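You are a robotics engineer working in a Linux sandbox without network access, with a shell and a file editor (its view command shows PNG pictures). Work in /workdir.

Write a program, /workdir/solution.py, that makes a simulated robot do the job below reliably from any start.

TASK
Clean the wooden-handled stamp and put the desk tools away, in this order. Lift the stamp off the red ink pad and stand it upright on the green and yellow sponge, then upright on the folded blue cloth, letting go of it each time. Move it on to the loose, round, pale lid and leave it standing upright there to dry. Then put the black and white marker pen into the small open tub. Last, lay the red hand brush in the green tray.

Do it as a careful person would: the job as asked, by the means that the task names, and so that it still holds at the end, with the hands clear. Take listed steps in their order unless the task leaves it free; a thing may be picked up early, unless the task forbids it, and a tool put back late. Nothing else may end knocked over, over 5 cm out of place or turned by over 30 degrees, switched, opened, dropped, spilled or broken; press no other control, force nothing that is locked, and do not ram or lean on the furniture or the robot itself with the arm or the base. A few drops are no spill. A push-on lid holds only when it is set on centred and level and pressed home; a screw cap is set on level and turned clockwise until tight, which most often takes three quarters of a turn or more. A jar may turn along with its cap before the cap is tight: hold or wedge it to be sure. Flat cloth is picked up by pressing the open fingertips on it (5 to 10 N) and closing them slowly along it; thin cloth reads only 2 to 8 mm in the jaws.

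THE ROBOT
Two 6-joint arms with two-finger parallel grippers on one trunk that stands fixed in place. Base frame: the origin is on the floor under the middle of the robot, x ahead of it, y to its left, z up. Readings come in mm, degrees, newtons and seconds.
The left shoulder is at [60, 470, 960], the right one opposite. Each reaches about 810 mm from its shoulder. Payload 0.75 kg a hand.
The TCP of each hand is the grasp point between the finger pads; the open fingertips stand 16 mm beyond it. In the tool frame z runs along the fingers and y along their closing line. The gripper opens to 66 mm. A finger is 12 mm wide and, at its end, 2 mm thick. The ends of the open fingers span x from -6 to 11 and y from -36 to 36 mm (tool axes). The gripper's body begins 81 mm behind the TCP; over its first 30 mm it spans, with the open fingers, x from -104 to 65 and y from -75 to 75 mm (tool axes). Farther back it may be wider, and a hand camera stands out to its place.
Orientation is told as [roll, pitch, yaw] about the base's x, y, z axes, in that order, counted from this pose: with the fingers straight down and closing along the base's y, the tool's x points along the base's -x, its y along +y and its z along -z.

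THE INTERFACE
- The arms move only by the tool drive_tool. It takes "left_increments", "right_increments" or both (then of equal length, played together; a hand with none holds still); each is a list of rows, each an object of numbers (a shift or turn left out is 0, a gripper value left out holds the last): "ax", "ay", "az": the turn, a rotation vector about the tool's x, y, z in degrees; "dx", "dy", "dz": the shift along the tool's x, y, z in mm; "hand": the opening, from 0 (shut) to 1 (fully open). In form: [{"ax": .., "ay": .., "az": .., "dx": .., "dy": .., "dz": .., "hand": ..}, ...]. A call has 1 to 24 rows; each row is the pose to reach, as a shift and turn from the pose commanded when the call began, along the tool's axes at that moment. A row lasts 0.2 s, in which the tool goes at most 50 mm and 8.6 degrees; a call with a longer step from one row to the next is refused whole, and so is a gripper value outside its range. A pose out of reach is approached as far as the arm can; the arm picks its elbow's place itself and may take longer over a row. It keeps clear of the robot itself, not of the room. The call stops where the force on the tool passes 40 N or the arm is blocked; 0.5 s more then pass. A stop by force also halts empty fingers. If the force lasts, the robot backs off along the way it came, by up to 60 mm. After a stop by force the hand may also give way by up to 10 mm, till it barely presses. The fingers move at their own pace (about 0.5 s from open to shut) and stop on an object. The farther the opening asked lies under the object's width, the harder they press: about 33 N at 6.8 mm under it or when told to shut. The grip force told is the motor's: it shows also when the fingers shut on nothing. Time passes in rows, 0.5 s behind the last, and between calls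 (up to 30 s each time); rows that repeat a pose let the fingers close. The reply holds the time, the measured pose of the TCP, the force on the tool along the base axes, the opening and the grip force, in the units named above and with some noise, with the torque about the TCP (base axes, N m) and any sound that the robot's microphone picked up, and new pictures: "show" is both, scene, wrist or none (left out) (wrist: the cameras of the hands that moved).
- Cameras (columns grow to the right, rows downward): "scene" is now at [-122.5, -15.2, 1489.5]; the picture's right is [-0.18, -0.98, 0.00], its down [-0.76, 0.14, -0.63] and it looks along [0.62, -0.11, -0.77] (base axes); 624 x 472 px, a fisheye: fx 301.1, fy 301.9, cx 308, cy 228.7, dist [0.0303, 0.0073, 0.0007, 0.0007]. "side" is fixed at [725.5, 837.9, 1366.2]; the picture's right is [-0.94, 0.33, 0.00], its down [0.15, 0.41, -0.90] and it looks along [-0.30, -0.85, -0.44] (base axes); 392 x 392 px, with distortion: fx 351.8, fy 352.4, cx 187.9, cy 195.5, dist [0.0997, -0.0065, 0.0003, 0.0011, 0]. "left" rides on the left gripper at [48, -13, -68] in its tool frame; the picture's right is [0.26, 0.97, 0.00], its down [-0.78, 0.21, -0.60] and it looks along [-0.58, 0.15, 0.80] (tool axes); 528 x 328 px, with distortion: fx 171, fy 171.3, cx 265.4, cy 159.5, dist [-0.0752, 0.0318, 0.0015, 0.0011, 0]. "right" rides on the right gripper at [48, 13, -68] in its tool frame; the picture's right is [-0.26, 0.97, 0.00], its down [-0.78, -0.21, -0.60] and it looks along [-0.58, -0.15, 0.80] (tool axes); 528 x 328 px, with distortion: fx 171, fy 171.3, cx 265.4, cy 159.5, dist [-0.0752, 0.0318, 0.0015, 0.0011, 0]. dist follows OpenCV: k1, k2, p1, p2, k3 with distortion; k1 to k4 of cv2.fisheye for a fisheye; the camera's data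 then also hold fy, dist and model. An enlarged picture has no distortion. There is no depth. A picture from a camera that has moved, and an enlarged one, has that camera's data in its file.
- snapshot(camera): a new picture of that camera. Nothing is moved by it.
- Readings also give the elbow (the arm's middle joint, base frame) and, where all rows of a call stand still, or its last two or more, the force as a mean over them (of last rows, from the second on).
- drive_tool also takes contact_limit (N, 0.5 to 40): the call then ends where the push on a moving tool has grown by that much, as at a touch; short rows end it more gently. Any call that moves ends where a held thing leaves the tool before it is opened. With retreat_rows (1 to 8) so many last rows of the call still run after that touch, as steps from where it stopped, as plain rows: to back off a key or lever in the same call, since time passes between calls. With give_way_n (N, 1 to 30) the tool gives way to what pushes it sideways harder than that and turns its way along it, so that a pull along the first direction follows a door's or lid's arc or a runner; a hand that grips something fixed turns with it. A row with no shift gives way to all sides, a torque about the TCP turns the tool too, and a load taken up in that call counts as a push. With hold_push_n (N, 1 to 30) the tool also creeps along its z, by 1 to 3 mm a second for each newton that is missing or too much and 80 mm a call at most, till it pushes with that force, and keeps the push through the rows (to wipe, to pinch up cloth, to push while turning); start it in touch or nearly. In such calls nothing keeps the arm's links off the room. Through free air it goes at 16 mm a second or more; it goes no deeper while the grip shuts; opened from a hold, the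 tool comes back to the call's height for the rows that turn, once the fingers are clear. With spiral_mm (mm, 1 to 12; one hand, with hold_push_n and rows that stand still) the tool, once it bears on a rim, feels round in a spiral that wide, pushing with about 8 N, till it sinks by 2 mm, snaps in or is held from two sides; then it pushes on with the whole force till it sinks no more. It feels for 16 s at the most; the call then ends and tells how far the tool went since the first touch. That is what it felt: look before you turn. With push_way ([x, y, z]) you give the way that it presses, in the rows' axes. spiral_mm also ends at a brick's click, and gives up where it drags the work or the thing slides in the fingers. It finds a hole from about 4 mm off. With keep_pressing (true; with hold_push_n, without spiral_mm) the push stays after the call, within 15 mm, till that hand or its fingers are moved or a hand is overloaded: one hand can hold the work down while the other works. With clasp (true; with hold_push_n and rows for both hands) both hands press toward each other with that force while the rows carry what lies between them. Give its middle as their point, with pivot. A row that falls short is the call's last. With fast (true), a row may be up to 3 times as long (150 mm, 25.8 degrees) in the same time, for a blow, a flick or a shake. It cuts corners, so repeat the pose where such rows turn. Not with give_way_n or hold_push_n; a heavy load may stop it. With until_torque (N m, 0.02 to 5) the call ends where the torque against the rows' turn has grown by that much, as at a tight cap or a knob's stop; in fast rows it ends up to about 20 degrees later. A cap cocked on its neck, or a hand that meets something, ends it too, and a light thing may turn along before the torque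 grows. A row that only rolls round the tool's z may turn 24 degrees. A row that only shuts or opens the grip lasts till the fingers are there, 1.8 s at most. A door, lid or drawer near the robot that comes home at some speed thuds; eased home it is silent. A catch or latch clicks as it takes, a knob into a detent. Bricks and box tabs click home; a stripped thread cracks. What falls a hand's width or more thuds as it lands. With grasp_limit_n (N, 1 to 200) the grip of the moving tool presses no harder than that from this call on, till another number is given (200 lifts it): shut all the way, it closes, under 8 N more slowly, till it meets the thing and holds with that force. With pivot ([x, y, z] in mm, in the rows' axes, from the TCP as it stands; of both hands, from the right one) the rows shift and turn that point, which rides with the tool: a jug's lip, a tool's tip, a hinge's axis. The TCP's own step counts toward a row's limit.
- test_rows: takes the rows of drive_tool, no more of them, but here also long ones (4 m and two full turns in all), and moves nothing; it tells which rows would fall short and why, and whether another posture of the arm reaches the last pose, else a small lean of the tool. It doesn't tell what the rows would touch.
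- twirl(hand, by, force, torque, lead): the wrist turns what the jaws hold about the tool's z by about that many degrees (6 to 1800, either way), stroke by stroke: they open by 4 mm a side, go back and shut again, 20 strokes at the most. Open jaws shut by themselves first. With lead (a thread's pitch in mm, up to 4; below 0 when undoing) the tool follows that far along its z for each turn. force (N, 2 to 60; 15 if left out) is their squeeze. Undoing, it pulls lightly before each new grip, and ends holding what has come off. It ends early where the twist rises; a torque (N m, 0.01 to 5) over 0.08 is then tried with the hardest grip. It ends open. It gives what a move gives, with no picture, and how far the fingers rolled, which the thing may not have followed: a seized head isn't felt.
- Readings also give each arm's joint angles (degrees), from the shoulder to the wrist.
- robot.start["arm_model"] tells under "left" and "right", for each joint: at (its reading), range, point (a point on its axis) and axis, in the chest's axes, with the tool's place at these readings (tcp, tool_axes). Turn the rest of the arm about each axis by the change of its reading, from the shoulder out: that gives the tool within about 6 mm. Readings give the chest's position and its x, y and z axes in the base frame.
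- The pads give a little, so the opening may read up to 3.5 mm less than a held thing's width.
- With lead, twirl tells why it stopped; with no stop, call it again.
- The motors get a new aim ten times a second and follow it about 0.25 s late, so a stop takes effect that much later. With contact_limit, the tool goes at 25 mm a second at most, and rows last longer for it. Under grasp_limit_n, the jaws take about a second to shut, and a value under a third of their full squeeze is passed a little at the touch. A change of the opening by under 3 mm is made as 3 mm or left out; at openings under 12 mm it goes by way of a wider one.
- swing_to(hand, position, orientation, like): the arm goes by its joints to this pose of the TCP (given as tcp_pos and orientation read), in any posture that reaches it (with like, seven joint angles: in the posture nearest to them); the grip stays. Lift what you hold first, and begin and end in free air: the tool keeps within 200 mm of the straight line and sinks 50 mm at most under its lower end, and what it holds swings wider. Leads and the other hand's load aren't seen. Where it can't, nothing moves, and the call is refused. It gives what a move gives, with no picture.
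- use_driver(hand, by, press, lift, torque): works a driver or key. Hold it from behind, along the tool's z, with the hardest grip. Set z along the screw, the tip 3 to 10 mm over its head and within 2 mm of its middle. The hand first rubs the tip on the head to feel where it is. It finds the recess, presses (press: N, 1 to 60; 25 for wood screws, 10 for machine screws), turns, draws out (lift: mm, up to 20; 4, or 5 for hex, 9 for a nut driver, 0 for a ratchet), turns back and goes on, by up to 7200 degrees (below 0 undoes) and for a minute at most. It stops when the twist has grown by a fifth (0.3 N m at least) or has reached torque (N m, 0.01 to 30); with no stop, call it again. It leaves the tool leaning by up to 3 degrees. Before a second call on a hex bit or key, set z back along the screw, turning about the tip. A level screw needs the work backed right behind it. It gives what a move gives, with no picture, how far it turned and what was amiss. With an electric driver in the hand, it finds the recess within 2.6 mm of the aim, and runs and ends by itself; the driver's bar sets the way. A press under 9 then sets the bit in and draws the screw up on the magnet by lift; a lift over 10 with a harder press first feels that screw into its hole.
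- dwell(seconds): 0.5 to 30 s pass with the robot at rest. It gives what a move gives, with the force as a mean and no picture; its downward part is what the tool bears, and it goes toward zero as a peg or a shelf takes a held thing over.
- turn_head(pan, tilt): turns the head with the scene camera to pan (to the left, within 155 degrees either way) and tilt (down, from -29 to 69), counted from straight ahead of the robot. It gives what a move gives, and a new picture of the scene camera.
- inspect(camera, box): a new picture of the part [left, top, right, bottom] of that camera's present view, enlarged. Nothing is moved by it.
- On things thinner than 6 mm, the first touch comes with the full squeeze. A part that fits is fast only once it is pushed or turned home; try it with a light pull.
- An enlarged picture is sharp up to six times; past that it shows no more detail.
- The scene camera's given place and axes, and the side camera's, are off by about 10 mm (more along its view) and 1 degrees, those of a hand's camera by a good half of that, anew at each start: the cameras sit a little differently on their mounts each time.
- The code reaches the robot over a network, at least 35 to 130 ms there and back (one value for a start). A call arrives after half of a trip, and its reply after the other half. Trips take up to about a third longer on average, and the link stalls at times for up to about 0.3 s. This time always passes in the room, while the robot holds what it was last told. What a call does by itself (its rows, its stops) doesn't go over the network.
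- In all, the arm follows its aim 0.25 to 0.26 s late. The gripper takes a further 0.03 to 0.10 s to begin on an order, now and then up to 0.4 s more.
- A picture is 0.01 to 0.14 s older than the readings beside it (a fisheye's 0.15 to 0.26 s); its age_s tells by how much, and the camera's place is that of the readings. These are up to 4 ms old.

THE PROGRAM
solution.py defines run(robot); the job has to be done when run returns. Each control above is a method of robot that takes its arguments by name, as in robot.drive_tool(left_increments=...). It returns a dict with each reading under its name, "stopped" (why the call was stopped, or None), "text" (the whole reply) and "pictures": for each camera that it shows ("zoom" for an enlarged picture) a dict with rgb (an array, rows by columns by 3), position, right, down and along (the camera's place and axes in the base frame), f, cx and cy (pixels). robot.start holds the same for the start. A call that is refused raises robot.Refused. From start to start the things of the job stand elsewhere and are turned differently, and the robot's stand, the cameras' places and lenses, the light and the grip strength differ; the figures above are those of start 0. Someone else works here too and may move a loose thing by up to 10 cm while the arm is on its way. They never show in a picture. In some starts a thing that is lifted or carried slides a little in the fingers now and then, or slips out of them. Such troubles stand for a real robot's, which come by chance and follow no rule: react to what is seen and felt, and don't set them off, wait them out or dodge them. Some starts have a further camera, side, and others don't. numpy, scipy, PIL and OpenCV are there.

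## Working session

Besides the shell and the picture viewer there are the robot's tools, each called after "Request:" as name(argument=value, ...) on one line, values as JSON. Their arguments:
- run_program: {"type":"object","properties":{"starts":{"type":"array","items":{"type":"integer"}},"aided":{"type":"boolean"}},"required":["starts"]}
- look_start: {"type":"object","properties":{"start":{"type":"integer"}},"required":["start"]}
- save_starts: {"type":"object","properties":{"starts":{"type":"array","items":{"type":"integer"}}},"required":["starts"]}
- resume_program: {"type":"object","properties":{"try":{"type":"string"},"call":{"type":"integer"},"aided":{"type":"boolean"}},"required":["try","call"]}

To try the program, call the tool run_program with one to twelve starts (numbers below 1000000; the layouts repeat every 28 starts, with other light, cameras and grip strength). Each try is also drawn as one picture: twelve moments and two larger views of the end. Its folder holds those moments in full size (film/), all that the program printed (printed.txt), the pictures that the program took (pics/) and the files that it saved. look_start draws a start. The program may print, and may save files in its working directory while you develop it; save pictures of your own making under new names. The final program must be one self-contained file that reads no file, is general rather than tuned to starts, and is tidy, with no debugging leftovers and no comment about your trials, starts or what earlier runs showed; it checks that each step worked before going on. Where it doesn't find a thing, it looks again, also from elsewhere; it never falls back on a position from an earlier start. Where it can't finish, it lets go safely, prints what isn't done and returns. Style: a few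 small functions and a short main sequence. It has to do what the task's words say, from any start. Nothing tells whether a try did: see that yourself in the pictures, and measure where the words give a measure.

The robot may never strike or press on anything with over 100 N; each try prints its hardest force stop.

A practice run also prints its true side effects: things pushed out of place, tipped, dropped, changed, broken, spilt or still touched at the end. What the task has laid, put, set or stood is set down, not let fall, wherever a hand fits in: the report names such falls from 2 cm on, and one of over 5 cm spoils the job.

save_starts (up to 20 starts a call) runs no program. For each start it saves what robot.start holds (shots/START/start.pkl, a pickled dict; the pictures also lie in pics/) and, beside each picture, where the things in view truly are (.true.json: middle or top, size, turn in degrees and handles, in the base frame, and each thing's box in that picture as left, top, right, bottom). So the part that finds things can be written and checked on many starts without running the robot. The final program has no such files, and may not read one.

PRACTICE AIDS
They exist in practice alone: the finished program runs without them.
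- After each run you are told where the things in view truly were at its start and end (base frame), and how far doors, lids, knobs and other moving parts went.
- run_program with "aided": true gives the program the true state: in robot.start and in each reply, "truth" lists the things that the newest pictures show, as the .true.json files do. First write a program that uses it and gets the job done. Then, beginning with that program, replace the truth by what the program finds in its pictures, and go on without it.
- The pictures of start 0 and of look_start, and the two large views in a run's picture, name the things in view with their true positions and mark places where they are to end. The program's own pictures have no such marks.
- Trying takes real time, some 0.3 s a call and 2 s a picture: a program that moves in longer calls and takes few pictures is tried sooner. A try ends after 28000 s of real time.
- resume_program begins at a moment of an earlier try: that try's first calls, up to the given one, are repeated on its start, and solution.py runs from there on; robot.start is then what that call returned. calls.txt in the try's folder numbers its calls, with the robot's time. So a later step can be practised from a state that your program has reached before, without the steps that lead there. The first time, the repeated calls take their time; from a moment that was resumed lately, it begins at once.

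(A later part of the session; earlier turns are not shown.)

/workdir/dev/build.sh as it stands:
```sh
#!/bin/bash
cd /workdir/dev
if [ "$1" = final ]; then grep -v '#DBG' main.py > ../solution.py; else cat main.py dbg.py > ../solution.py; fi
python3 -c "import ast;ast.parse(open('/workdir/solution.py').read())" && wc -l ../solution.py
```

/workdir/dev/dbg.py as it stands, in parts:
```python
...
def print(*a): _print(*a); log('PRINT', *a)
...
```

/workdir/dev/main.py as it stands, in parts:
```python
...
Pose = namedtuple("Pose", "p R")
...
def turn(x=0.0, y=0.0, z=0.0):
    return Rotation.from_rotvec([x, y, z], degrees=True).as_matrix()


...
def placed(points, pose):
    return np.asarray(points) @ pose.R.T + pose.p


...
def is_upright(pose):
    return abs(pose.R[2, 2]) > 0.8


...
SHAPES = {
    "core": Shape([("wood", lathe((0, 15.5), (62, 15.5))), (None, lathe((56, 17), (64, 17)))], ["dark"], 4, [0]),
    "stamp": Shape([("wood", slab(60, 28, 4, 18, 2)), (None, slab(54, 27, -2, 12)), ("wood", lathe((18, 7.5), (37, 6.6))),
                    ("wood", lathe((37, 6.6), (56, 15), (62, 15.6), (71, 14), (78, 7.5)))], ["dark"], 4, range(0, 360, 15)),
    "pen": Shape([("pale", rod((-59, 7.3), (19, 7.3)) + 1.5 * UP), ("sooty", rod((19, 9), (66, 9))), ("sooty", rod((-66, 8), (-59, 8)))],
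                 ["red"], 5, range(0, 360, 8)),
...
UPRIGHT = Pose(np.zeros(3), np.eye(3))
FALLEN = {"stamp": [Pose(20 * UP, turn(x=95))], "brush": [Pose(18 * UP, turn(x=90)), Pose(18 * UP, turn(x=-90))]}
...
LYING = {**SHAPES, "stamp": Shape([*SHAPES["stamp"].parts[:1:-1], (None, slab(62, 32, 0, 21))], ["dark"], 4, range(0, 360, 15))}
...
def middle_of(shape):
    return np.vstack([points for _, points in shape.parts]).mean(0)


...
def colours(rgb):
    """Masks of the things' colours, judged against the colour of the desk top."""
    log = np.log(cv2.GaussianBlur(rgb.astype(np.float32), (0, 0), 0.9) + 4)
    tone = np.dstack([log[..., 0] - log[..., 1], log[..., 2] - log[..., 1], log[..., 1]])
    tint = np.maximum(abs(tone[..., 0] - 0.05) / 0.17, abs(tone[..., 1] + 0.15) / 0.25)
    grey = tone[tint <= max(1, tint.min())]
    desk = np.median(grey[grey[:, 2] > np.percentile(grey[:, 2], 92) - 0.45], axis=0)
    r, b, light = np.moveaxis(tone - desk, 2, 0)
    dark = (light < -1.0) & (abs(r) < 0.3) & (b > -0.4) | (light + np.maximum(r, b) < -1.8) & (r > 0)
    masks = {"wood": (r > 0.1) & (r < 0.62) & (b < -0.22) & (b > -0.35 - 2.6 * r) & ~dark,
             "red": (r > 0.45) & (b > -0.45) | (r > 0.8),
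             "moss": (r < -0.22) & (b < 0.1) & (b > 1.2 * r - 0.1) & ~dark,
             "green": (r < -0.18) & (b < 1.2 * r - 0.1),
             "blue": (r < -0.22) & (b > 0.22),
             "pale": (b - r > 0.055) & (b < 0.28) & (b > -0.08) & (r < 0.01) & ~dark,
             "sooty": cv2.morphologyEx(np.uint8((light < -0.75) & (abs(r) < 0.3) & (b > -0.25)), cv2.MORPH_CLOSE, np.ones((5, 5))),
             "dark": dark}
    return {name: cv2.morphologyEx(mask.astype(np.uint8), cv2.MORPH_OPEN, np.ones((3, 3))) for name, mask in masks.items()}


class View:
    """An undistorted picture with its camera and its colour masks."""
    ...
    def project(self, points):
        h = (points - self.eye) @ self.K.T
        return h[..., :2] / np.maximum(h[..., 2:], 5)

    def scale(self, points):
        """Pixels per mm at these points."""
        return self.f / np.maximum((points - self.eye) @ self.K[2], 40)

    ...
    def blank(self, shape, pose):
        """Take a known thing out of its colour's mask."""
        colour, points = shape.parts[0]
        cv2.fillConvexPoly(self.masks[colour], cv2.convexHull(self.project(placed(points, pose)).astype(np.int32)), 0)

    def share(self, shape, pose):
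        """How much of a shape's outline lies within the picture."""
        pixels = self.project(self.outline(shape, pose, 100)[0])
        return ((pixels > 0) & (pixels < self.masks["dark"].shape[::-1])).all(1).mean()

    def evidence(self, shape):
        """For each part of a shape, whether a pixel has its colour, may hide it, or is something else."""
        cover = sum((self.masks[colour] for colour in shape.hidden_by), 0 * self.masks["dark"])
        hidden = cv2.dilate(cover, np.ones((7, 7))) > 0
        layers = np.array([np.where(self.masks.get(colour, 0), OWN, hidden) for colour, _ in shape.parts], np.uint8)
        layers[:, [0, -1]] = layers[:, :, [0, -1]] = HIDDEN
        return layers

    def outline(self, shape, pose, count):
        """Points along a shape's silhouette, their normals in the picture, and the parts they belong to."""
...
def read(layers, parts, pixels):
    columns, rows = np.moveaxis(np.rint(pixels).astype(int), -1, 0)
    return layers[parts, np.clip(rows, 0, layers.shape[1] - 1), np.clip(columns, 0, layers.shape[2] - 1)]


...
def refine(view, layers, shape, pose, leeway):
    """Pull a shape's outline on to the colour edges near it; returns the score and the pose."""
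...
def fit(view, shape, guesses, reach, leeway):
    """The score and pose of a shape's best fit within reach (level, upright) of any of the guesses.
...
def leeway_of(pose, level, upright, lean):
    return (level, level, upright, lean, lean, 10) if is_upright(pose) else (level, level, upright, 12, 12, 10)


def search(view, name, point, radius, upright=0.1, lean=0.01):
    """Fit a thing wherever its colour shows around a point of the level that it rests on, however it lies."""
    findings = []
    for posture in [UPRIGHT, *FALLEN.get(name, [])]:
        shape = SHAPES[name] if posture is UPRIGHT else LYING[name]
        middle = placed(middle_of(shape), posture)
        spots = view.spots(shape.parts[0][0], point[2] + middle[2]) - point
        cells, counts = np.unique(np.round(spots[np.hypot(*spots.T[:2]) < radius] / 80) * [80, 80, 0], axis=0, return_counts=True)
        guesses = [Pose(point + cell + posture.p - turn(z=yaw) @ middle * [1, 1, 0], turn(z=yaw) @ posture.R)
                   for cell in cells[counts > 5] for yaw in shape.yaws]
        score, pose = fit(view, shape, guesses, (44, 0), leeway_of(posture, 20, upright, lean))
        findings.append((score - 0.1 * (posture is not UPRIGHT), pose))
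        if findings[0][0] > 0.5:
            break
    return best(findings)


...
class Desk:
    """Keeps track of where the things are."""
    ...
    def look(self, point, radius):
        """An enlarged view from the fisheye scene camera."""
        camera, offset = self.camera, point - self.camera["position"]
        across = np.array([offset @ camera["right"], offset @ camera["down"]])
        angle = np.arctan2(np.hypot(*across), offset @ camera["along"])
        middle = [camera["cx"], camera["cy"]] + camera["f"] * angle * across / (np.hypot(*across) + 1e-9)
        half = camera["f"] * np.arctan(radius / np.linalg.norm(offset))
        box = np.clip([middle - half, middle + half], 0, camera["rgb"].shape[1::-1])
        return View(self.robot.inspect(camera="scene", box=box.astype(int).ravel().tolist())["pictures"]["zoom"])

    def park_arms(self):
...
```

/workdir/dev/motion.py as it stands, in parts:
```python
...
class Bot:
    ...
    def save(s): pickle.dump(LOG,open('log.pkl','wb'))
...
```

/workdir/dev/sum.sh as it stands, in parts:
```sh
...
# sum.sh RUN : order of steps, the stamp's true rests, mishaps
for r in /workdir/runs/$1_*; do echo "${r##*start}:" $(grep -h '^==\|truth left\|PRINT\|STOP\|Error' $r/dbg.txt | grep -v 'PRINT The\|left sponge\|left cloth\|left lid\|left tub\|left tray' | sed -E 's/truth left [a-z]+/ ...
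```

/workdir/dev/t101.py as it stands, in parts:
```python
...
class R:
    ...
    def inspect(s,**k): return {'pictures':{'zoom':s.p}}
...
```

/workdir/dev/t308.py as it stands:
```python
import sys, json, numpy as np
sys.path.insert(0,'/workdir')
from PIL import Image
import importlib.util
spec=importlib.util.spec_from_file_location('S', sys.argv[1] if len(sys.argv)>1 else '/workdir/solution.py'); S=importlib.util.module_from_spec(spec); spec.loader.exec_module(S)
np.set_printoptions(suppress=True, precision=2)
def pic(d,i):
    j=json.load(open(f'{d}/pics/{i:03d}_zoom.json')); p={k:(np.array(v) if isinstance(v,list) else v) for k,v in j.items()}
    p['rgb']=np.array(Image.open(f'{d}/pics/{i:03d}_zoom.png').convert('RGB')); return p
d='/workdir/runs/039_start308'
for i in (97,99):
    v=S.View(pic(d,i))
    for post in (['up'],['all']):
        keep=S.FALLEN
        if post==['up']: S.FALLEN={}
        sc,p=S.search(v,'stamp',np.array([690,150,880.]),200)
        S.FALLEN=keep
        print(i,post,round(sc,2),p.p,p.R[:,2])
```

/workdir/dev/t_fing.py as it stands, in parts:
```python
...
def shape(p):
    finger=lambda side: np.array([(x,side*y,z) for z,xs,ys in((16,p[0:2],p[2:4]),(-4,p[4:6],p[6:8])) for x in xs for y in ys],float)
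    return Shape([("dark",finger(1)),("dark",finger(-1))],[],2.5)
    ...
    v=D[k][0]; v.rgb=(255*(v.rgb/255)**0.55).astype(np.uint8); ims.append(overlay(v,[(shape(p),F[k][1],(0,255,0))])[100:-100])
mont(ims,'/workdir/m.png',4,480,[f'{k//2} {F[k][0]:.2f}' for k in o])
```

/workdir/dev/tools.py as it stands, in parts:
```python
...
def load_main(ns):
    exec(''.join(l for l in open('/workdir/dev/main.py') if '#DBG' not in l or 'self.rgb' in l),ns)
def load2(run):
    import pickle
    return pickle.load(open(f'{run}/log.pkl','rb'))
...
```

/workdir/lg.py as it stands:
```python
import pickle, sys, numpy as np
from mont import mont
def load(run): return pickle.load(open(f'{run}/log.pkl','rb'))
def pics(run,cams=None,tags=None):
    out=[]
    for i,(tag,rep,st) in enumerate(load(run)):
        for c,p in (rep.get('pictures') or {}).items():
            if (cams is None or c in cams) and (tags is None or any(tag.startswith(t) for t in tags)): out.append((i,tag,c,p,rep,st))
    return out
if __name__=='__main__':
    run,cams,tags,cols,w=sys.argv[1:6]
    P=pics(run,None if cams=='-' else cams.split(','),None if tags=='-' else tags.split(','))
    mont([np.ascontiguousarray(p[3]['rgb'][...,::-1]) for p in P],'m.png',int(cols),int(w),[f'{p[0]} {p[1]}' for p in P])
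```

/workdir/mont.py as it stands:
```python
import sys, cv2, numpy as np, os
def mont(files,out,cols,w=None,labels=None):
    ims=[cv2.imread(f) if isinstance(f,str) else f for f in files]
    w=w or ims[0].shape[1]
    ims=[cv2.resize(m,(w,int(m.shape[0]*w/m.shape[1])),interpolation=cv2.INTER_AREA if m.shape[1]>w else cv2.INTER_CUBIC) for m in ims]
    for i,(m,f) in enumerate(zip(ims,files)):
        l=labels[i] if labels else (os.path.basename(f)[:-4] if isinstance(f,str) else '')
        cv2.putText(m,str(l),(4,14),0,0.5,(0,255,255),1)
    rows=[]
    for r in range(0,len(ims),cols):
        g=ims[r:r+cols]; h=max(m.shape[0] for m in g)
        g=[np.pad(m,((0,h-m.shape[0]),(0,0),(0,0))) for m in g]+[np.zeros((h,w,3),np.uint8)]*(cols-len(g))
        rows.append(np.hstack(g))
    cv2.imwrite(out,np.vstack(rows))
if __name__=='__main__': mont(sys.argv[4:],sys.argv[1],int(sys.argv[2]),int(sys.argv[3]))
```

```bash
cd /workdir; cat dev/t_fall6.py; grep -H ' fit#[0-9]* stamp ' runs/0[23]*/dbg.txt runs/01[6-9]*/dbg.txt | grep -E ', (7|8|9|10)[0-9]\.?[0-9]*\)$' | sed -E 's/runs\///; s/\/dbg.txt: */ /; s/\.0([],)])/\1/g' | cut -c1-110 | head -20; ls runs/015_start24 runs/024_start101; cat dev/tools.py | head -40
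```

```text
from tools import *
import os,time,glob; os.chdir('/workdir'); load_main(globals())
runs=[f'015_start{r}' for r in (20,21,24,25,26)]+[f'016_start{r}' for r in (30,31,32,34,38,39,40)]+[f'017_start{r}' for r in (20,21,26,42,43)]
for r in runs:
    L,F=load2('runs/'+r); ins=[i for i,l in enumerate(L) if l[0]=='inspect']; k=[i for i,l in enumerate(L) if l[0]=='dwell'][0]
    t=[t for i in ins if k<i<k+22 for t in L[i][1]['truth'] if t['name']=='rubber stamp'][1]; c=np.array(t['centre']); after=[i for i in ins if i>k]
    core=[np.array(t.get('centre',t.get('top'))) for t in L[0][1]['truth'] if 'core' in t['name']]
    ids=after[:1]+after[4:6] if r.startswith('016') else [i for i in after if L[i][2]['camera']=='scene'][2:3]
    out=f'{r}'
    for i in ids:
        v=View(L[i][1]['pictures']['zoom']); hand=L[i][2]['camera']!='scene'
        s,p=search(v,'core',np.r_[c[:2],DESK],250,20,3) if hand else search(v,'core',Desk.TILES[0],460)
        out+=f' | {"h" if hand else "s"} {s:.2f} dcore {np.hypot(*(p.p-core[0])[:2]) if core and p else -1:.0f} dstamp {np.hypot(*(p.p-c)[:2]) if p else -1:.0f}'
    print(out)
017_start20 fit#36 stamp 0.42 ([334, 159, 904], -103) ([347, 214, 876], 36, 89)
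017_start20 fit#40 stamp 0.27 ([779, 154, 905], -28) ([347, 214, 876], 36, 89)
017_start20 fit#44 stamp 0.29 ([810, -148, 905], -9) ([347, 214, 876], 36, 89)
017_start20 fit#48 stamp 0.00 None ([347, 214, 876], 36, 89)
017_start20 fit#51 stamp 0.43 ([335, 159, 904], -102) ([347, 214, 876], 36, 89)
017_start20 fit#54 stamp 0.52 ([345, 164, 890], -146) ([347, 214, 876], 36, 89)
017_start20 fit#61 stamp 0.42 ([345, 164, 890], -145) ([347, 214, 876], 36, 89)
017_start20 fit#65 stamp 0.17 ([781, 154, 909], -20) ([347, 214, 876], 36, 89)
017_start20 fit#69 stamp 0.24 ([808, -147, 905], -9) ([347, 214, 876], 36, 89)
017_start20 fit#73 stamp 0.00 None ([347, 214, 876], 36, 89)
017_start20 fit#76 stamp 0.39 ([334, 159, 904], -101) ([347, 214, 876], 36, 89)
017_start20 fit#80 stamp 0.21 ([783, 155, 906], -25) ([347, 214, 876], 36, 89)
017_start20 fit#84 stamp 0.26 ([744, -143, 910], -179) ([347, 214, 876], 36, 89)
017_start20 fit#88 stamp 0.00 None ([347, 214, 876], 36, 89)
017_start20 fit#91 stamp 0.42 ([335, 159, 904], -100) ([347, 214, 876], 36, 89)
017_start20 fit#94 stamp 0.54 ([345, 164, 890], -146) ([347, 214, 876], 36, 89)
017_start20 fit#101 stamp 0.40 ([345, 164, 890], -146) ([347, 214, 876], 36, 89)
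017_start20 fit#105 stamp 0.22 ([781, 154, 906], -23) ([347, 214, 876], 36, 89)
017_start20 fit#109 stamp 0.31 ([809, -147, 904], -11) ([347, 214, 876], 36, 89)
017_start20 fit#113 stamp -0.10 None ([347, 214, 876], 36, 89)
runs/015_start24:
calls.txt
dbg.txt
film
film.png
log.pkl
pics
printed.txt
solution.py

runs/024_start101:
calls.txt
dbg.txt
film
film.png
log.pkl
pics
printed.txt
solution.py
import sys; sys.path.insert(0,'/workdir'); sys.path.insert(0,'/workdir/dev')
import numpy as np, cv2
from base import project as dproject
from lg import pics, load
from mont import mont
def pinhole(p,box=None,size=None):
    """imitate inspect from a raw picture"""
    if 'model' not in p: return p
    H,W=p['rgb'].shape[:2]; size=size or W
    box=box or [100,0,428,328]
    K=np.array([[p['f'],0,p['cx']],[0,p['fy'],p['cy']],[0,0,1]])
    c=np.array([[box[0],(box[1]+box[3])/2],[box[2],(box[1]+box[3])/2],[(box[0]+box[2])/2,box[1]],[(box[0]+box[2])/2,box[3]]],float)[:,None]
    n=(cv2.fisheye.undistortPoints(c,K,p['dist']) if p['model']=='fisheye' else cv2.undistortPoints(c,K,p['dist']))[:,0]
    lo,hi=n.min(0),n.max(0); f=size/(hi-lo).max(); cx,cy=size/2-f*(lo+hi)/2
    u,v=np.meshgrid(np.arange(size),np.arange(size))
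    P=p['position']+1000*(((u-cx)/f)[...,None]*p['right']+((v-cy)/f)[...,None]*p['down']+p['along'])
    m=dproject(p,P.reshape(-1,3)).reshape(size,size,2).astype(np.float32)
    return dict(rgb=cv2.remap(p['rgb'],m[...,0],m[...,1],cv2.INTER_LINEAR,borderMode=cv2.BORDER_REPLICATE),position=p['position'],right=p['right'],down=p['down'],along=p['along'],f=f,cx=cx,cy=cy)
COL=dict(wood=(255,160,0),red=(255,0,0),moss=(0,110,60),green=(60,255,0),blue=(0,60,255),pale=(0,255,255),dark=(90,0,90),white=(255,255,255))
def paint(v):
    im=(v.rgb*0.6).astype(np.uint8)
    for k,m in v.masks.items():
        if k in COL: im[m>0]=COL[k]
    return np.ascontiguousarray(im[...,::-1])
NAMES={'stamp':'rubber stamp','sponge':'sponge','cloth':'folded cleaning cloth','lid':'lid','tub':'small bowl cover tub','pen':'marker pen','brush':'hand brush','tray':'display tray'}
def true_pose(T,n,ns):
    t=T[NAMES[n]]; c=np.array(t.get('centre',t.get('top')),float)
    if n=='sponge': q=np.array(t['corners']); e=[q[1]-q[0],q[2]-q[1]]; yaw=ns['bearing'](max(e,key=lambda v:np.hypot(*v[:2])))
    else: yaw=t['yaw']
    if n=='brush': yaw+=180
    z=t['foot_top_z'][0] if n in('stamp','brush') else 860
    return ns['Pose'](np.array([c[0],c[1],z]),ns['turn'](z=yaw))
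def overlay(v,items,up=1):
    im=np.ascontiguousarray(v.rgb[...,::-1]); im=cv2.resize(im,None,fx=up,fy=up,interpolation=cv2.INTER_CUBIC)
    for shape,pose,col in items:
        if pose is None: continue
        for q in v.project(v.outline(shape,pose,250)[0]): cv2.circle(im,tuple(np.round(np.clip((q+.5)*up-.5,-2e4,2e4)*8).astype(int).tolist()),8,col,-1,cv2.LINE_AA,3)
    return im
def replay(run):
    T={}
```

```bash
cd /workdir; python3 - <<'E'
p='dev/main.py'; s=open(p).read()
old='''    def evidence(self, shape):'''
new='''    def spill(self, shape, pose):
        """How much of a shape's surroundings has the shape's own colour."""
        points, normals, _ = self.outline(shape, pose, 100)
        return read(self.masks[shape.parts[0][0]][None], 0, self.project(points) + 8 * normals * self.scale(points)[:, None]).mean()

    def evidence(self, shape):'''
assert s.count(old)==1; s=s.replace(old,new)
old='''        findings.append((score - 0.1 * (posture is not UPRIGHT), pose))
'''
new='''        if pose and posture is not UPRIGHT:  # less likely, and easily read into the edge of a bigger thing
            score -= 0.1 + view.spill(SHAPES[name], pose)
        findings.append((score, pose))
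'''
assert s.count(old)==1; s=s.replace(old,new)
open(p,'w').write(s)
E
grep -v '#DBG' dev/main.py > /tmp/new.py; python3 dev/t308.py /tmp/new.py
cat > dev/t_fall7.py <<'E'
from tools import *
import os,importlib.util; os.chdir('/workdir')
def mod(p):
    spec=importlib.util.spec_from_file_location('S',p); S=importlib.util.module_from_spec(spec); spec.loader.exec_module(S); return S
A,B=mod('dev/final_v9.py'),mod('/tmp/new.py')
runs=[f'015_start{r}' for r in (20,21,24,25,26)]+[f'016_start{r}' for r in (30,31,32,34,38,39,40)]+[f'017_start{r}' for r in (20,21,26,42,43)]
for r in runs:
    L,F=load2('runs/'+r); ins=[i for i,l in enumerate(L) if l[0]=='inspect']; k=[i for i,l in enumerate(L) if l[0]=='dwell'][0]
    t=[t for i in ins if k<i<k+22 for t in L[i][1]['truth'] if t['name']=='rubber stamp'][1]; c=np.array(t['centre']); after=[i for i in ins if i>k]
    core=[np.array(t.get('centre',t.get('top'))) for t in L[0][1]['truth'] if 'core' in t['name']]
    ids=after[:1]+after[4:6] if r.startswith('016') else [i for i in after if L[i][2]['camera']=='scene'][2:3]
    out=f'{r} tilt {t.get("tilt"):.0f}'
    for i in ids:
        hand=L[i][2]['camera']!='scene'; out+=f' | {"h" if hand else "s"}'
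        for S in (A,B):
            v=S.View(L[i][1]['pictures']['zoom'])
            if core and not hand: v.blank(S.SHAPES['core'],S.Pose(np.r_[core[0][:2]+10,860],np.eye(3)))
            s,p=S.search(v,'stamp',np.r_[c[:2],860],170,20,3) if hand else S.search(v,'stamp',np.r_[S.Desk.TILES[0][:2],874],380)
            out+=f' {s:.2f}{"U" if p and S.is_upright(p) else "F"}{np.hypot(*(S.placed([0,0,39],p)-c)[:2]) if p else -1:.0f}'
    print(out,flush=True)
E
cd dev; python3 t_fall7.py
```

```text
97 ['up'] 0.52 [685.65 147.53 880.  ] [0. 0. 1.]
97 ['all'] 0.52 [685.65 147.53 880.  ] [0. 0. 1.]
99 ['up'] 0.43 [686.24 147.62 880.  ] [0. 0. 1.]
99 ['all'] 0.43 [686.24 147.62 880.  ] [0. 0. 1.]
015_start20 tilt 78 | s 0.55F17 0.31F17
015_start21 tilt 121 | s 0.77F14 0.73F14
015_start24 tilt 89 | s 0.72F9 0.69F9
015_start25 tilt 96 | s 0.75F35 0.73F35
015_start26 tilt 107 | s 0.71F136 0.58F136
016_start30 tilt 89 | s 0.74F5 0.65F5 | h 0.84F4 0.80F4 | h 0.78F6 0.76F6
016_start31 tilt 89 | s 0.69F18 0.67F18 | h 0.86F8 0.83F8 | h 0.86F5 0.84F5
016_start32 tilt 107 | s 0.86F15 0.86F15 | h 0.86F9 0.84F9 | h 0.86F8 0.86F8
016_start34 tilt 97 | s 0.69F13 0.64F13 | h 0.82F3 0.80F3 | h 0.75F5 0.75F5
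016_start38 tilt 89 | s 0.85F36 0.82F36 | h 0.86F9 0.82F9 | h 0.86F4 0.84F4
016_start39 tilt 84 | s 0.75F23 0.69F23 | h 0.78F3 0.78F3 | h 0.85F3 0.85F3
016_start40 tilt 95 | s 0.71F34 0.69F34 | h 0.72F6 0.72F6 | h 0.74F3 0.74F3
017_start20 tilt 89 | s 0.72F31 0.72F31
017_start21 tilt 89 | s 0.80F24 0.80F24
017_start26 tilt 97 | s 0.76F28 0.73F28
017_start42 tilt 94 | s 0.84F24 0.81F24
017_start43 tilt 85 | s 0.34F5 0.32U17
```

```bash
cd /workdir; sed -i 's/score -= 0.1 + view.spill(SHAPES\[name\], pose)/score -= max(0.1, view.spill(SHAPES[name], pose))/' dev/main.py; grep -v '#DBG' dev/main.py > /tmp/new.py; cat >> dev/t308.py <<'E'
import glob
for d,i in [('039_start308',i) for i in (97,99,108,109,111,112)]:
    v=S.View(pic('/workdir/runs/'+d,i)); out=f'{d} {i}'
    up=S.UPRIGHT; 
    sc,p=S.search(v,'stamp',np.array([690,150,880.]),200); out+=f' best {sc:.2f} {p and p.p} {p and S.is_upright(p)}'
    # best fallen alone
    keep=S.SHAPES['stamp']
    post=S.FALLEN['stamp'][0]; shape=S.LYING['stamp']; mid=S.placed(S.middle_of(shape),post)
    g=[S.Pose(np.array([x,y,880.])+post.p-S.turn(z=yaw)@mid*[1,1,0],S.turn(z=yaw)@post.R) for x in (690,770,850) for y in (70,150,230) for yaw in shape.yaws]
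    sc,p=S.fit(v,shape,g,(44,0),S.leeway_of(post,20,.1,.01)); out+=f' | fallen {sc:.2f} spill {v.spill(keep,p):.2f} {p.p}'
    print(out)
E
python3 dev/t308.py /tmp/new.py; cd dev; python3 t_fall7.py | cut -c1-45
```

```text
97 ['up'] 0.52 [685.65 147.53 880.  ] [0. 0. 1.]
97 ['all'] 0.52 [685.65 147.53 880.  ] [0. 0. 1.]
99 ['up'] 0.43 [686.24 147.62 880.  ] [0. 0. 1.]
99 ['all'] 0.43 [686.24 147.62 880.  ] [0. 0. 1.]
039_start308 97 best 0.52 [685.65 147.53 880.  ] True | fallen 0.60 spill 0.54 [813.34 180.6  897.37]
039_start308 99 best 0.43 [686.24 147.62 880.  ] True | fallen 0.62 spill 0.47 [813.78 177.35 896.64]
039_start308 108 best 0.12 [694.97 150.08 880.  ] True | fallen 0.63 spill 0.55 [817.67 168.76 897.26]
039_start308 109 best 0.25 [694.06 150.05 880.  ] True | fallen 0.58 spill 0.51 [818.48 169.64 898.26]
039_start308 111 best 0.24 [693.25 149.36 880.  ] True | fallen 0.62 spill 0.47 [814.16 177.8  896.59]
039_start308 112 best 0.54 [686.4  147.96 880.  ] True | fallen 0.60 spill 0.51 [813.82 179.21 897.01]
015_start20 tilt 78 | s 0.55F17 0.41F17
015_start21 tilt 121 | s 0.77F14 0.77F14
015_start24 tilt 89 | s 0.72F9 0.72F9
015_start25 tilt 96 | s 0.75F35 0.75F35
015_start26 tilt 107 | s 0.71F136 0.68F136
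016_start30 tilt 89 | s 0.74F5 0.74F5 | h 0.8
016_start31 tilt 89 | s 0.69F18 0.69F18 | h 0
016_start32 tilt 107 | s 0.86F15 0.86F15 | h 
016_start34 tilt 97 | s 0.69F13 0.69F13 | h 0
016_start38 tilt 89 | s 0.85F36 0.85F36 | h 0
016_start39 tilt 84 | s 0.75F23 0.75F23 | h 0
016_start40 tilt 95 | s 0.71F34 0.71F34 | h 0
017_start20 tilt 89 | s 0.72F31 0.72F31
017_start21 tilt 89 | s 0.80F24 0.80F24
017_start26 tilt 97 | s 0.76F28 0.76F28
017_start42 tilt 94 | s 0.84F24 0.84F24
017_start43 tilt 85 | s 0.34F5 0.32U17
```

```bash
cd /workdir; cat > dev/t308b.py <<'E'
exec(open('/workdir/dev/t308.py').read().split("d='/workdir")[0])
import cv2
tiles=[]
for i in (97,99,108,109,111,112):
    P=pic('/workdir/runs/039_start308',i); v=S.View(P); S.FALLEN={}
    sc,p=S.search(v,'stamp',np.array([690,150,880.]),200)
    c=v.project(np.array([686,148,920.])); r=int(60*v.scale(np.array([686,148,920.])))
    M=np.array([[125/r,0,125-c[0]*125/r],[0,125/r,125-c[1]*125/r]])
    a=cv2.warpAffine(P['rgb'],M,(250,250)); m=P['rgb']//2; m[v.masks['wood']>0]=(255,160,0); m[v.masks['dark']>0]=(90,0,90); b=cv2.warpAffine(m,M,(250,250),flags=cv2.INTER_NEAREST)
    for q in v.project(v.outline(S.SHAPES['stamp'],p,150)[0]): cv2.circle(b,tuple((M@np.r_[q,1]).astype(int).tolist()),1,(0,255,255),-1)
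    cv2.putText(a,f'{i} {sc:.2f}',(3,14),0,.5,(255,255,0)); tiles.append(np.vstack([a,b]))
    g=[S.Pose(np.array([686,148,880.]),S.turn(z=92))]
    print(i,sc,S.fit(v,S.SHAPES['stamp'],g,(8,0),S.leeway_of(S.UPRIGHT,20,.1,.01))[0])
Image.fromarray(np.hstack(tiles)).save('/workdir/m.png')
E
python3 dev/t308b.py /tmp/new.py
```

```text
97 0.5210526315789473 0.5112781954887218
99 0.43059701492537317 0.29626865671641794
108 0.11583333333333336 0.0029850746268656777
109 0.2529411764705883 0.11503759398496241
111 0.24320000000000006 0.23082706766917296
112 0.5413533834586466 0.381203007518797
```

View /workdir/m.png

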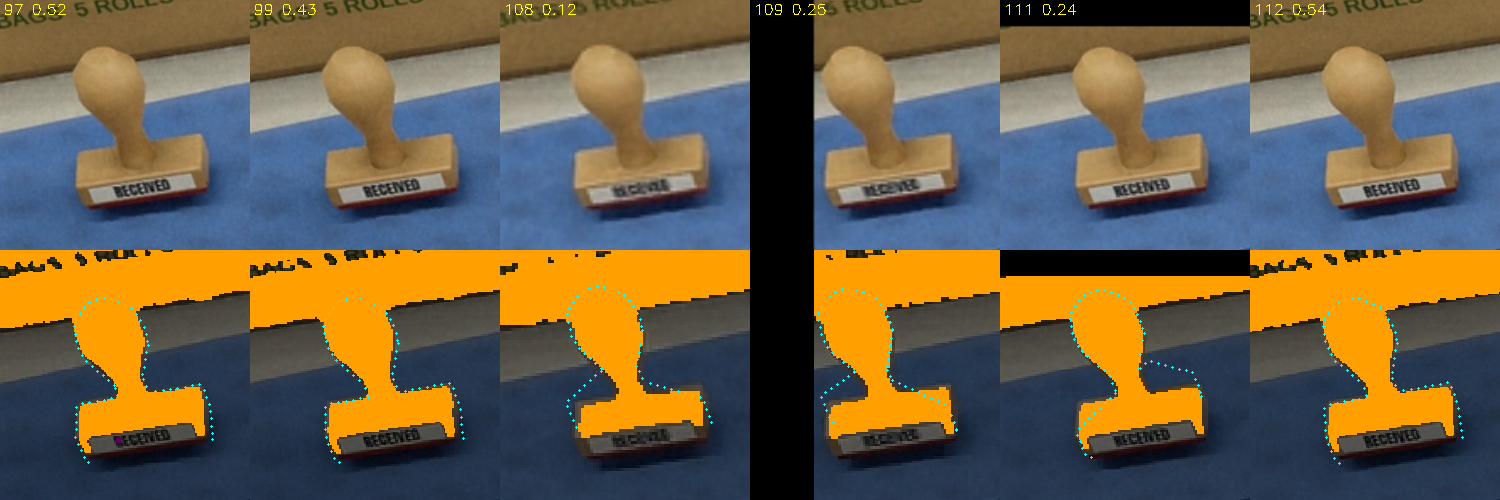

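```bash
cd /workdir; python3 - <<'E'
s=open('/tmp/new.py').read()
a=s.replace('''(78, 7.5)))], ["dark"], 4, range(0, 360, 15)),''','''(78, 7.5)))], ["dark"], 5, range(0, 360, 15)),''')
assert a!=s; open('/tmp/a.py','w').write(a)
old='''    return {name: cv2.morphologyEx(mask.astype(np.uint8), cv2.MORPH_OPEN, np.ones((3, 3))) for name, mask in masks.items()}
'''
new='''    masks = {name: cv2.morphologyEx(mask.astype(np.uint8), cv2.MORPH_OPEN, np.ones((3, 3))) for name, mask in masks.items()}
    masks["wood"] |= cv2.dilate(masks["wood"], np.ones((3, 3))) & cv2.dilate(masks["blue"], np.ones((9, 9)))  # the two blend to grey
    return masks
'''
b=s.replace(old,new); assert b!=s; open('/tmp/b.py','w').write(b)
E
for f in a b; do echo $f; python3 dev/t308b.py /tmp/$f.py; done
```

```text
a
97 0.5812030075187968 0.5511278195488721
99 0.5447761194029851 0.45112781954887216
108 0.1865671641791045 0.15223880597014924
109 0.3390977443609023 0.26541353383458643
111 0.3609022556390977 0.39097744360902253
112 0.5511278195488721 0.5112781954887218
b
97 0.6766917293233081 0.6616541353383457
99 0.6218045112781954 0.606766917293233
108 0.4858208955223881 0.4858208955223881
109 0.5447761194029851 0.5447761194029851
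111 0.606766917293233 0.606766917293233
112 0.5714285714285714 0.556390977443609
```

```bash
cd /workdir; cat > dev/t_grow.py <<'E'
from tools import *
import os,glob,importlib.util; os.chdir('/workdir')
def mod(p):
    spec=importlib.util.spec_from_file_location('S',p); S=importlib.util.module_from_spec(spec); spec.loader.exec_module(S); return S
A,B=mod('/tmp/new.py'),mod('/tmp/b.py')
res={}
for r in sorted(glob.glob('runs/034_*')+glob.glob('runs/035_*')):
    L,F=load2(r)
    for name,i,eye,parts,score,pose in F:
        if name not in('stamp','hand:stamp','held:stamp') or pose is None: continue
        pose=A.Pose(*pose); o=[]
        for S in (A,B):
            v=S.View(L[i][1]['pictures']['zoom']); v.eye=eye
            lee={'stamp':(20,20,.1,.01,.01,10),'hand:stamp':(15,15,6,3,3,10),'held:stamp':(20,20,.1,.1,.1,5)}[name]
            o.append((v.masks['wood'].sum(),)+S.refine(v,v.evidence(S.SHAPES['stamp']),S.SHAPES['stamp'],pose,lee))
        if o[0][0]!=o[1][0] and (abs(o[0][1]-o[1][1])>1e-6 or np.abs(o[0][2].p-o[1][2].p).max()>0.05):
            res.setdefault(name,[]).append((o[0][1],o[1][1],*(o[1][2].p-o[0][2].p)))
np.set_printoptions(suppress=True,precision=2)
for k,v in res.items():
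    v=np.array(v); print(k,len(v),'\n min',v.min(0),'\n mean',v.mean(0),'\n max',v.max(0))
E
cd dev; python3 t_grow.py
```

```text
hand:stamp 73 
 min [ 0.35  0.35 -3.78 -3.06 -0.18] 
 mean [ 0.78  0.79 -1.04  0.08  2.28] 
 max [0.94 0.95 0.5  4.16 6.34]
held:stamp 38 
 min [ 0.22  0.2  -1.19 -0.66 -0.  ] 
 mean [ 0.35  0.37 -0.25 -0.14  0.  ] 
 max [0.58 0.59 0.86 0.94 0.  ]
stamp 44 
 min [ 0.78  0.82 -0.17 -0.31 -0.  ] 
 mean [0.92 0.93 0.53 0.   0.  ] 
 max [0.96 0.96 0.87 0.29 0.01]
```

```bash
cd /workdir; python3 - <<'E'
p='dev/main.py'; s=open(p).read()
old='''    def share(self, shape, pose):'''
new='''    def widen(self, colour, beside):
        """Give a colour the grey seam in which it blends with another."""
        self.masks[colour] |= cv2.dilate(self.masks[colour], np.ones((3, 3))) & cv2.dilate(self.masks[beside], np.ones((9, 9)))

    def share(self, shape, pose):'''
assert s.count(old)==1; s=s.replace(old,new)
old='''        return View(self.robot.inspect(camera="scene", box=box.astype(int).ravel().tolist())["pictures"]["zoom"])
'''
new='''        view = View(self.robot.inspect(camera="scene", box=box.astype(int).ravel().tolist())["pictures"]["zoom"])
        view.widen("wood", beside="blue")
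        return view
'''
assert s.count(old)==1; s=s.replace(old,new)
open(p,'w').write(s)
E
dev/build.sh final; diff dev/final_v9.py solution.py; cp solution.py dev/final_v10.py; python3 -c "print([(s,s%28) for s in (336,364,310,311,312,313,314,315,316,317)])"
```

```text
829 ../solution.py
190a191,194
>     def widen(self, colour, beside):
>         """Give a colour the grey seam in which it blends with another."""
>         self.masks[colour] |= cv2.dilate(self.masks[colour], np.ones((3, 3))) & cv2.dilate(self.masks[beside], np.ones((9, 9)))
> 
195a200,204
>     def spill(self, shape, pose):
>         """How much of a shape's surroundings has the shape's own colour."""
>         points, normals, _ = self.outline(shape, pose, 100)
>         return read(self.masks[shape.parts[0][0]][None], 0, self.project(points) + 8 * normals * self.scale(points)[:, None]).mean()
> 
291c300,302
<         findings.append((score - 0.1 * (posture is not UPRIGHT), pose))
---
>         if pose and posture is not UPRIGHT:  # less likely, and easily read into the edge of a bigger thing
>             score -= max(0.1, view.spill(SHAPES[name], pose))
>         findings.append((score, pose))
432c443,445
<         return View(self.robot.inspect(camera="scene", box=box.astype(int).ravel().tolist())["pictures"]["zoom"])
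---
>         view = View(self.robot.inspect(camera="scene", box=box.astype(int).ravel().tolist())["pictures"]["zoom"])
>         view.widen("wood", beside="blue")
>         return view
[(336, 0), (364, 0), (310, 2), (311, 3), (312, 4), (313, 5), (314, 6), (315, 7), (316, 8), (317, 9)]
```

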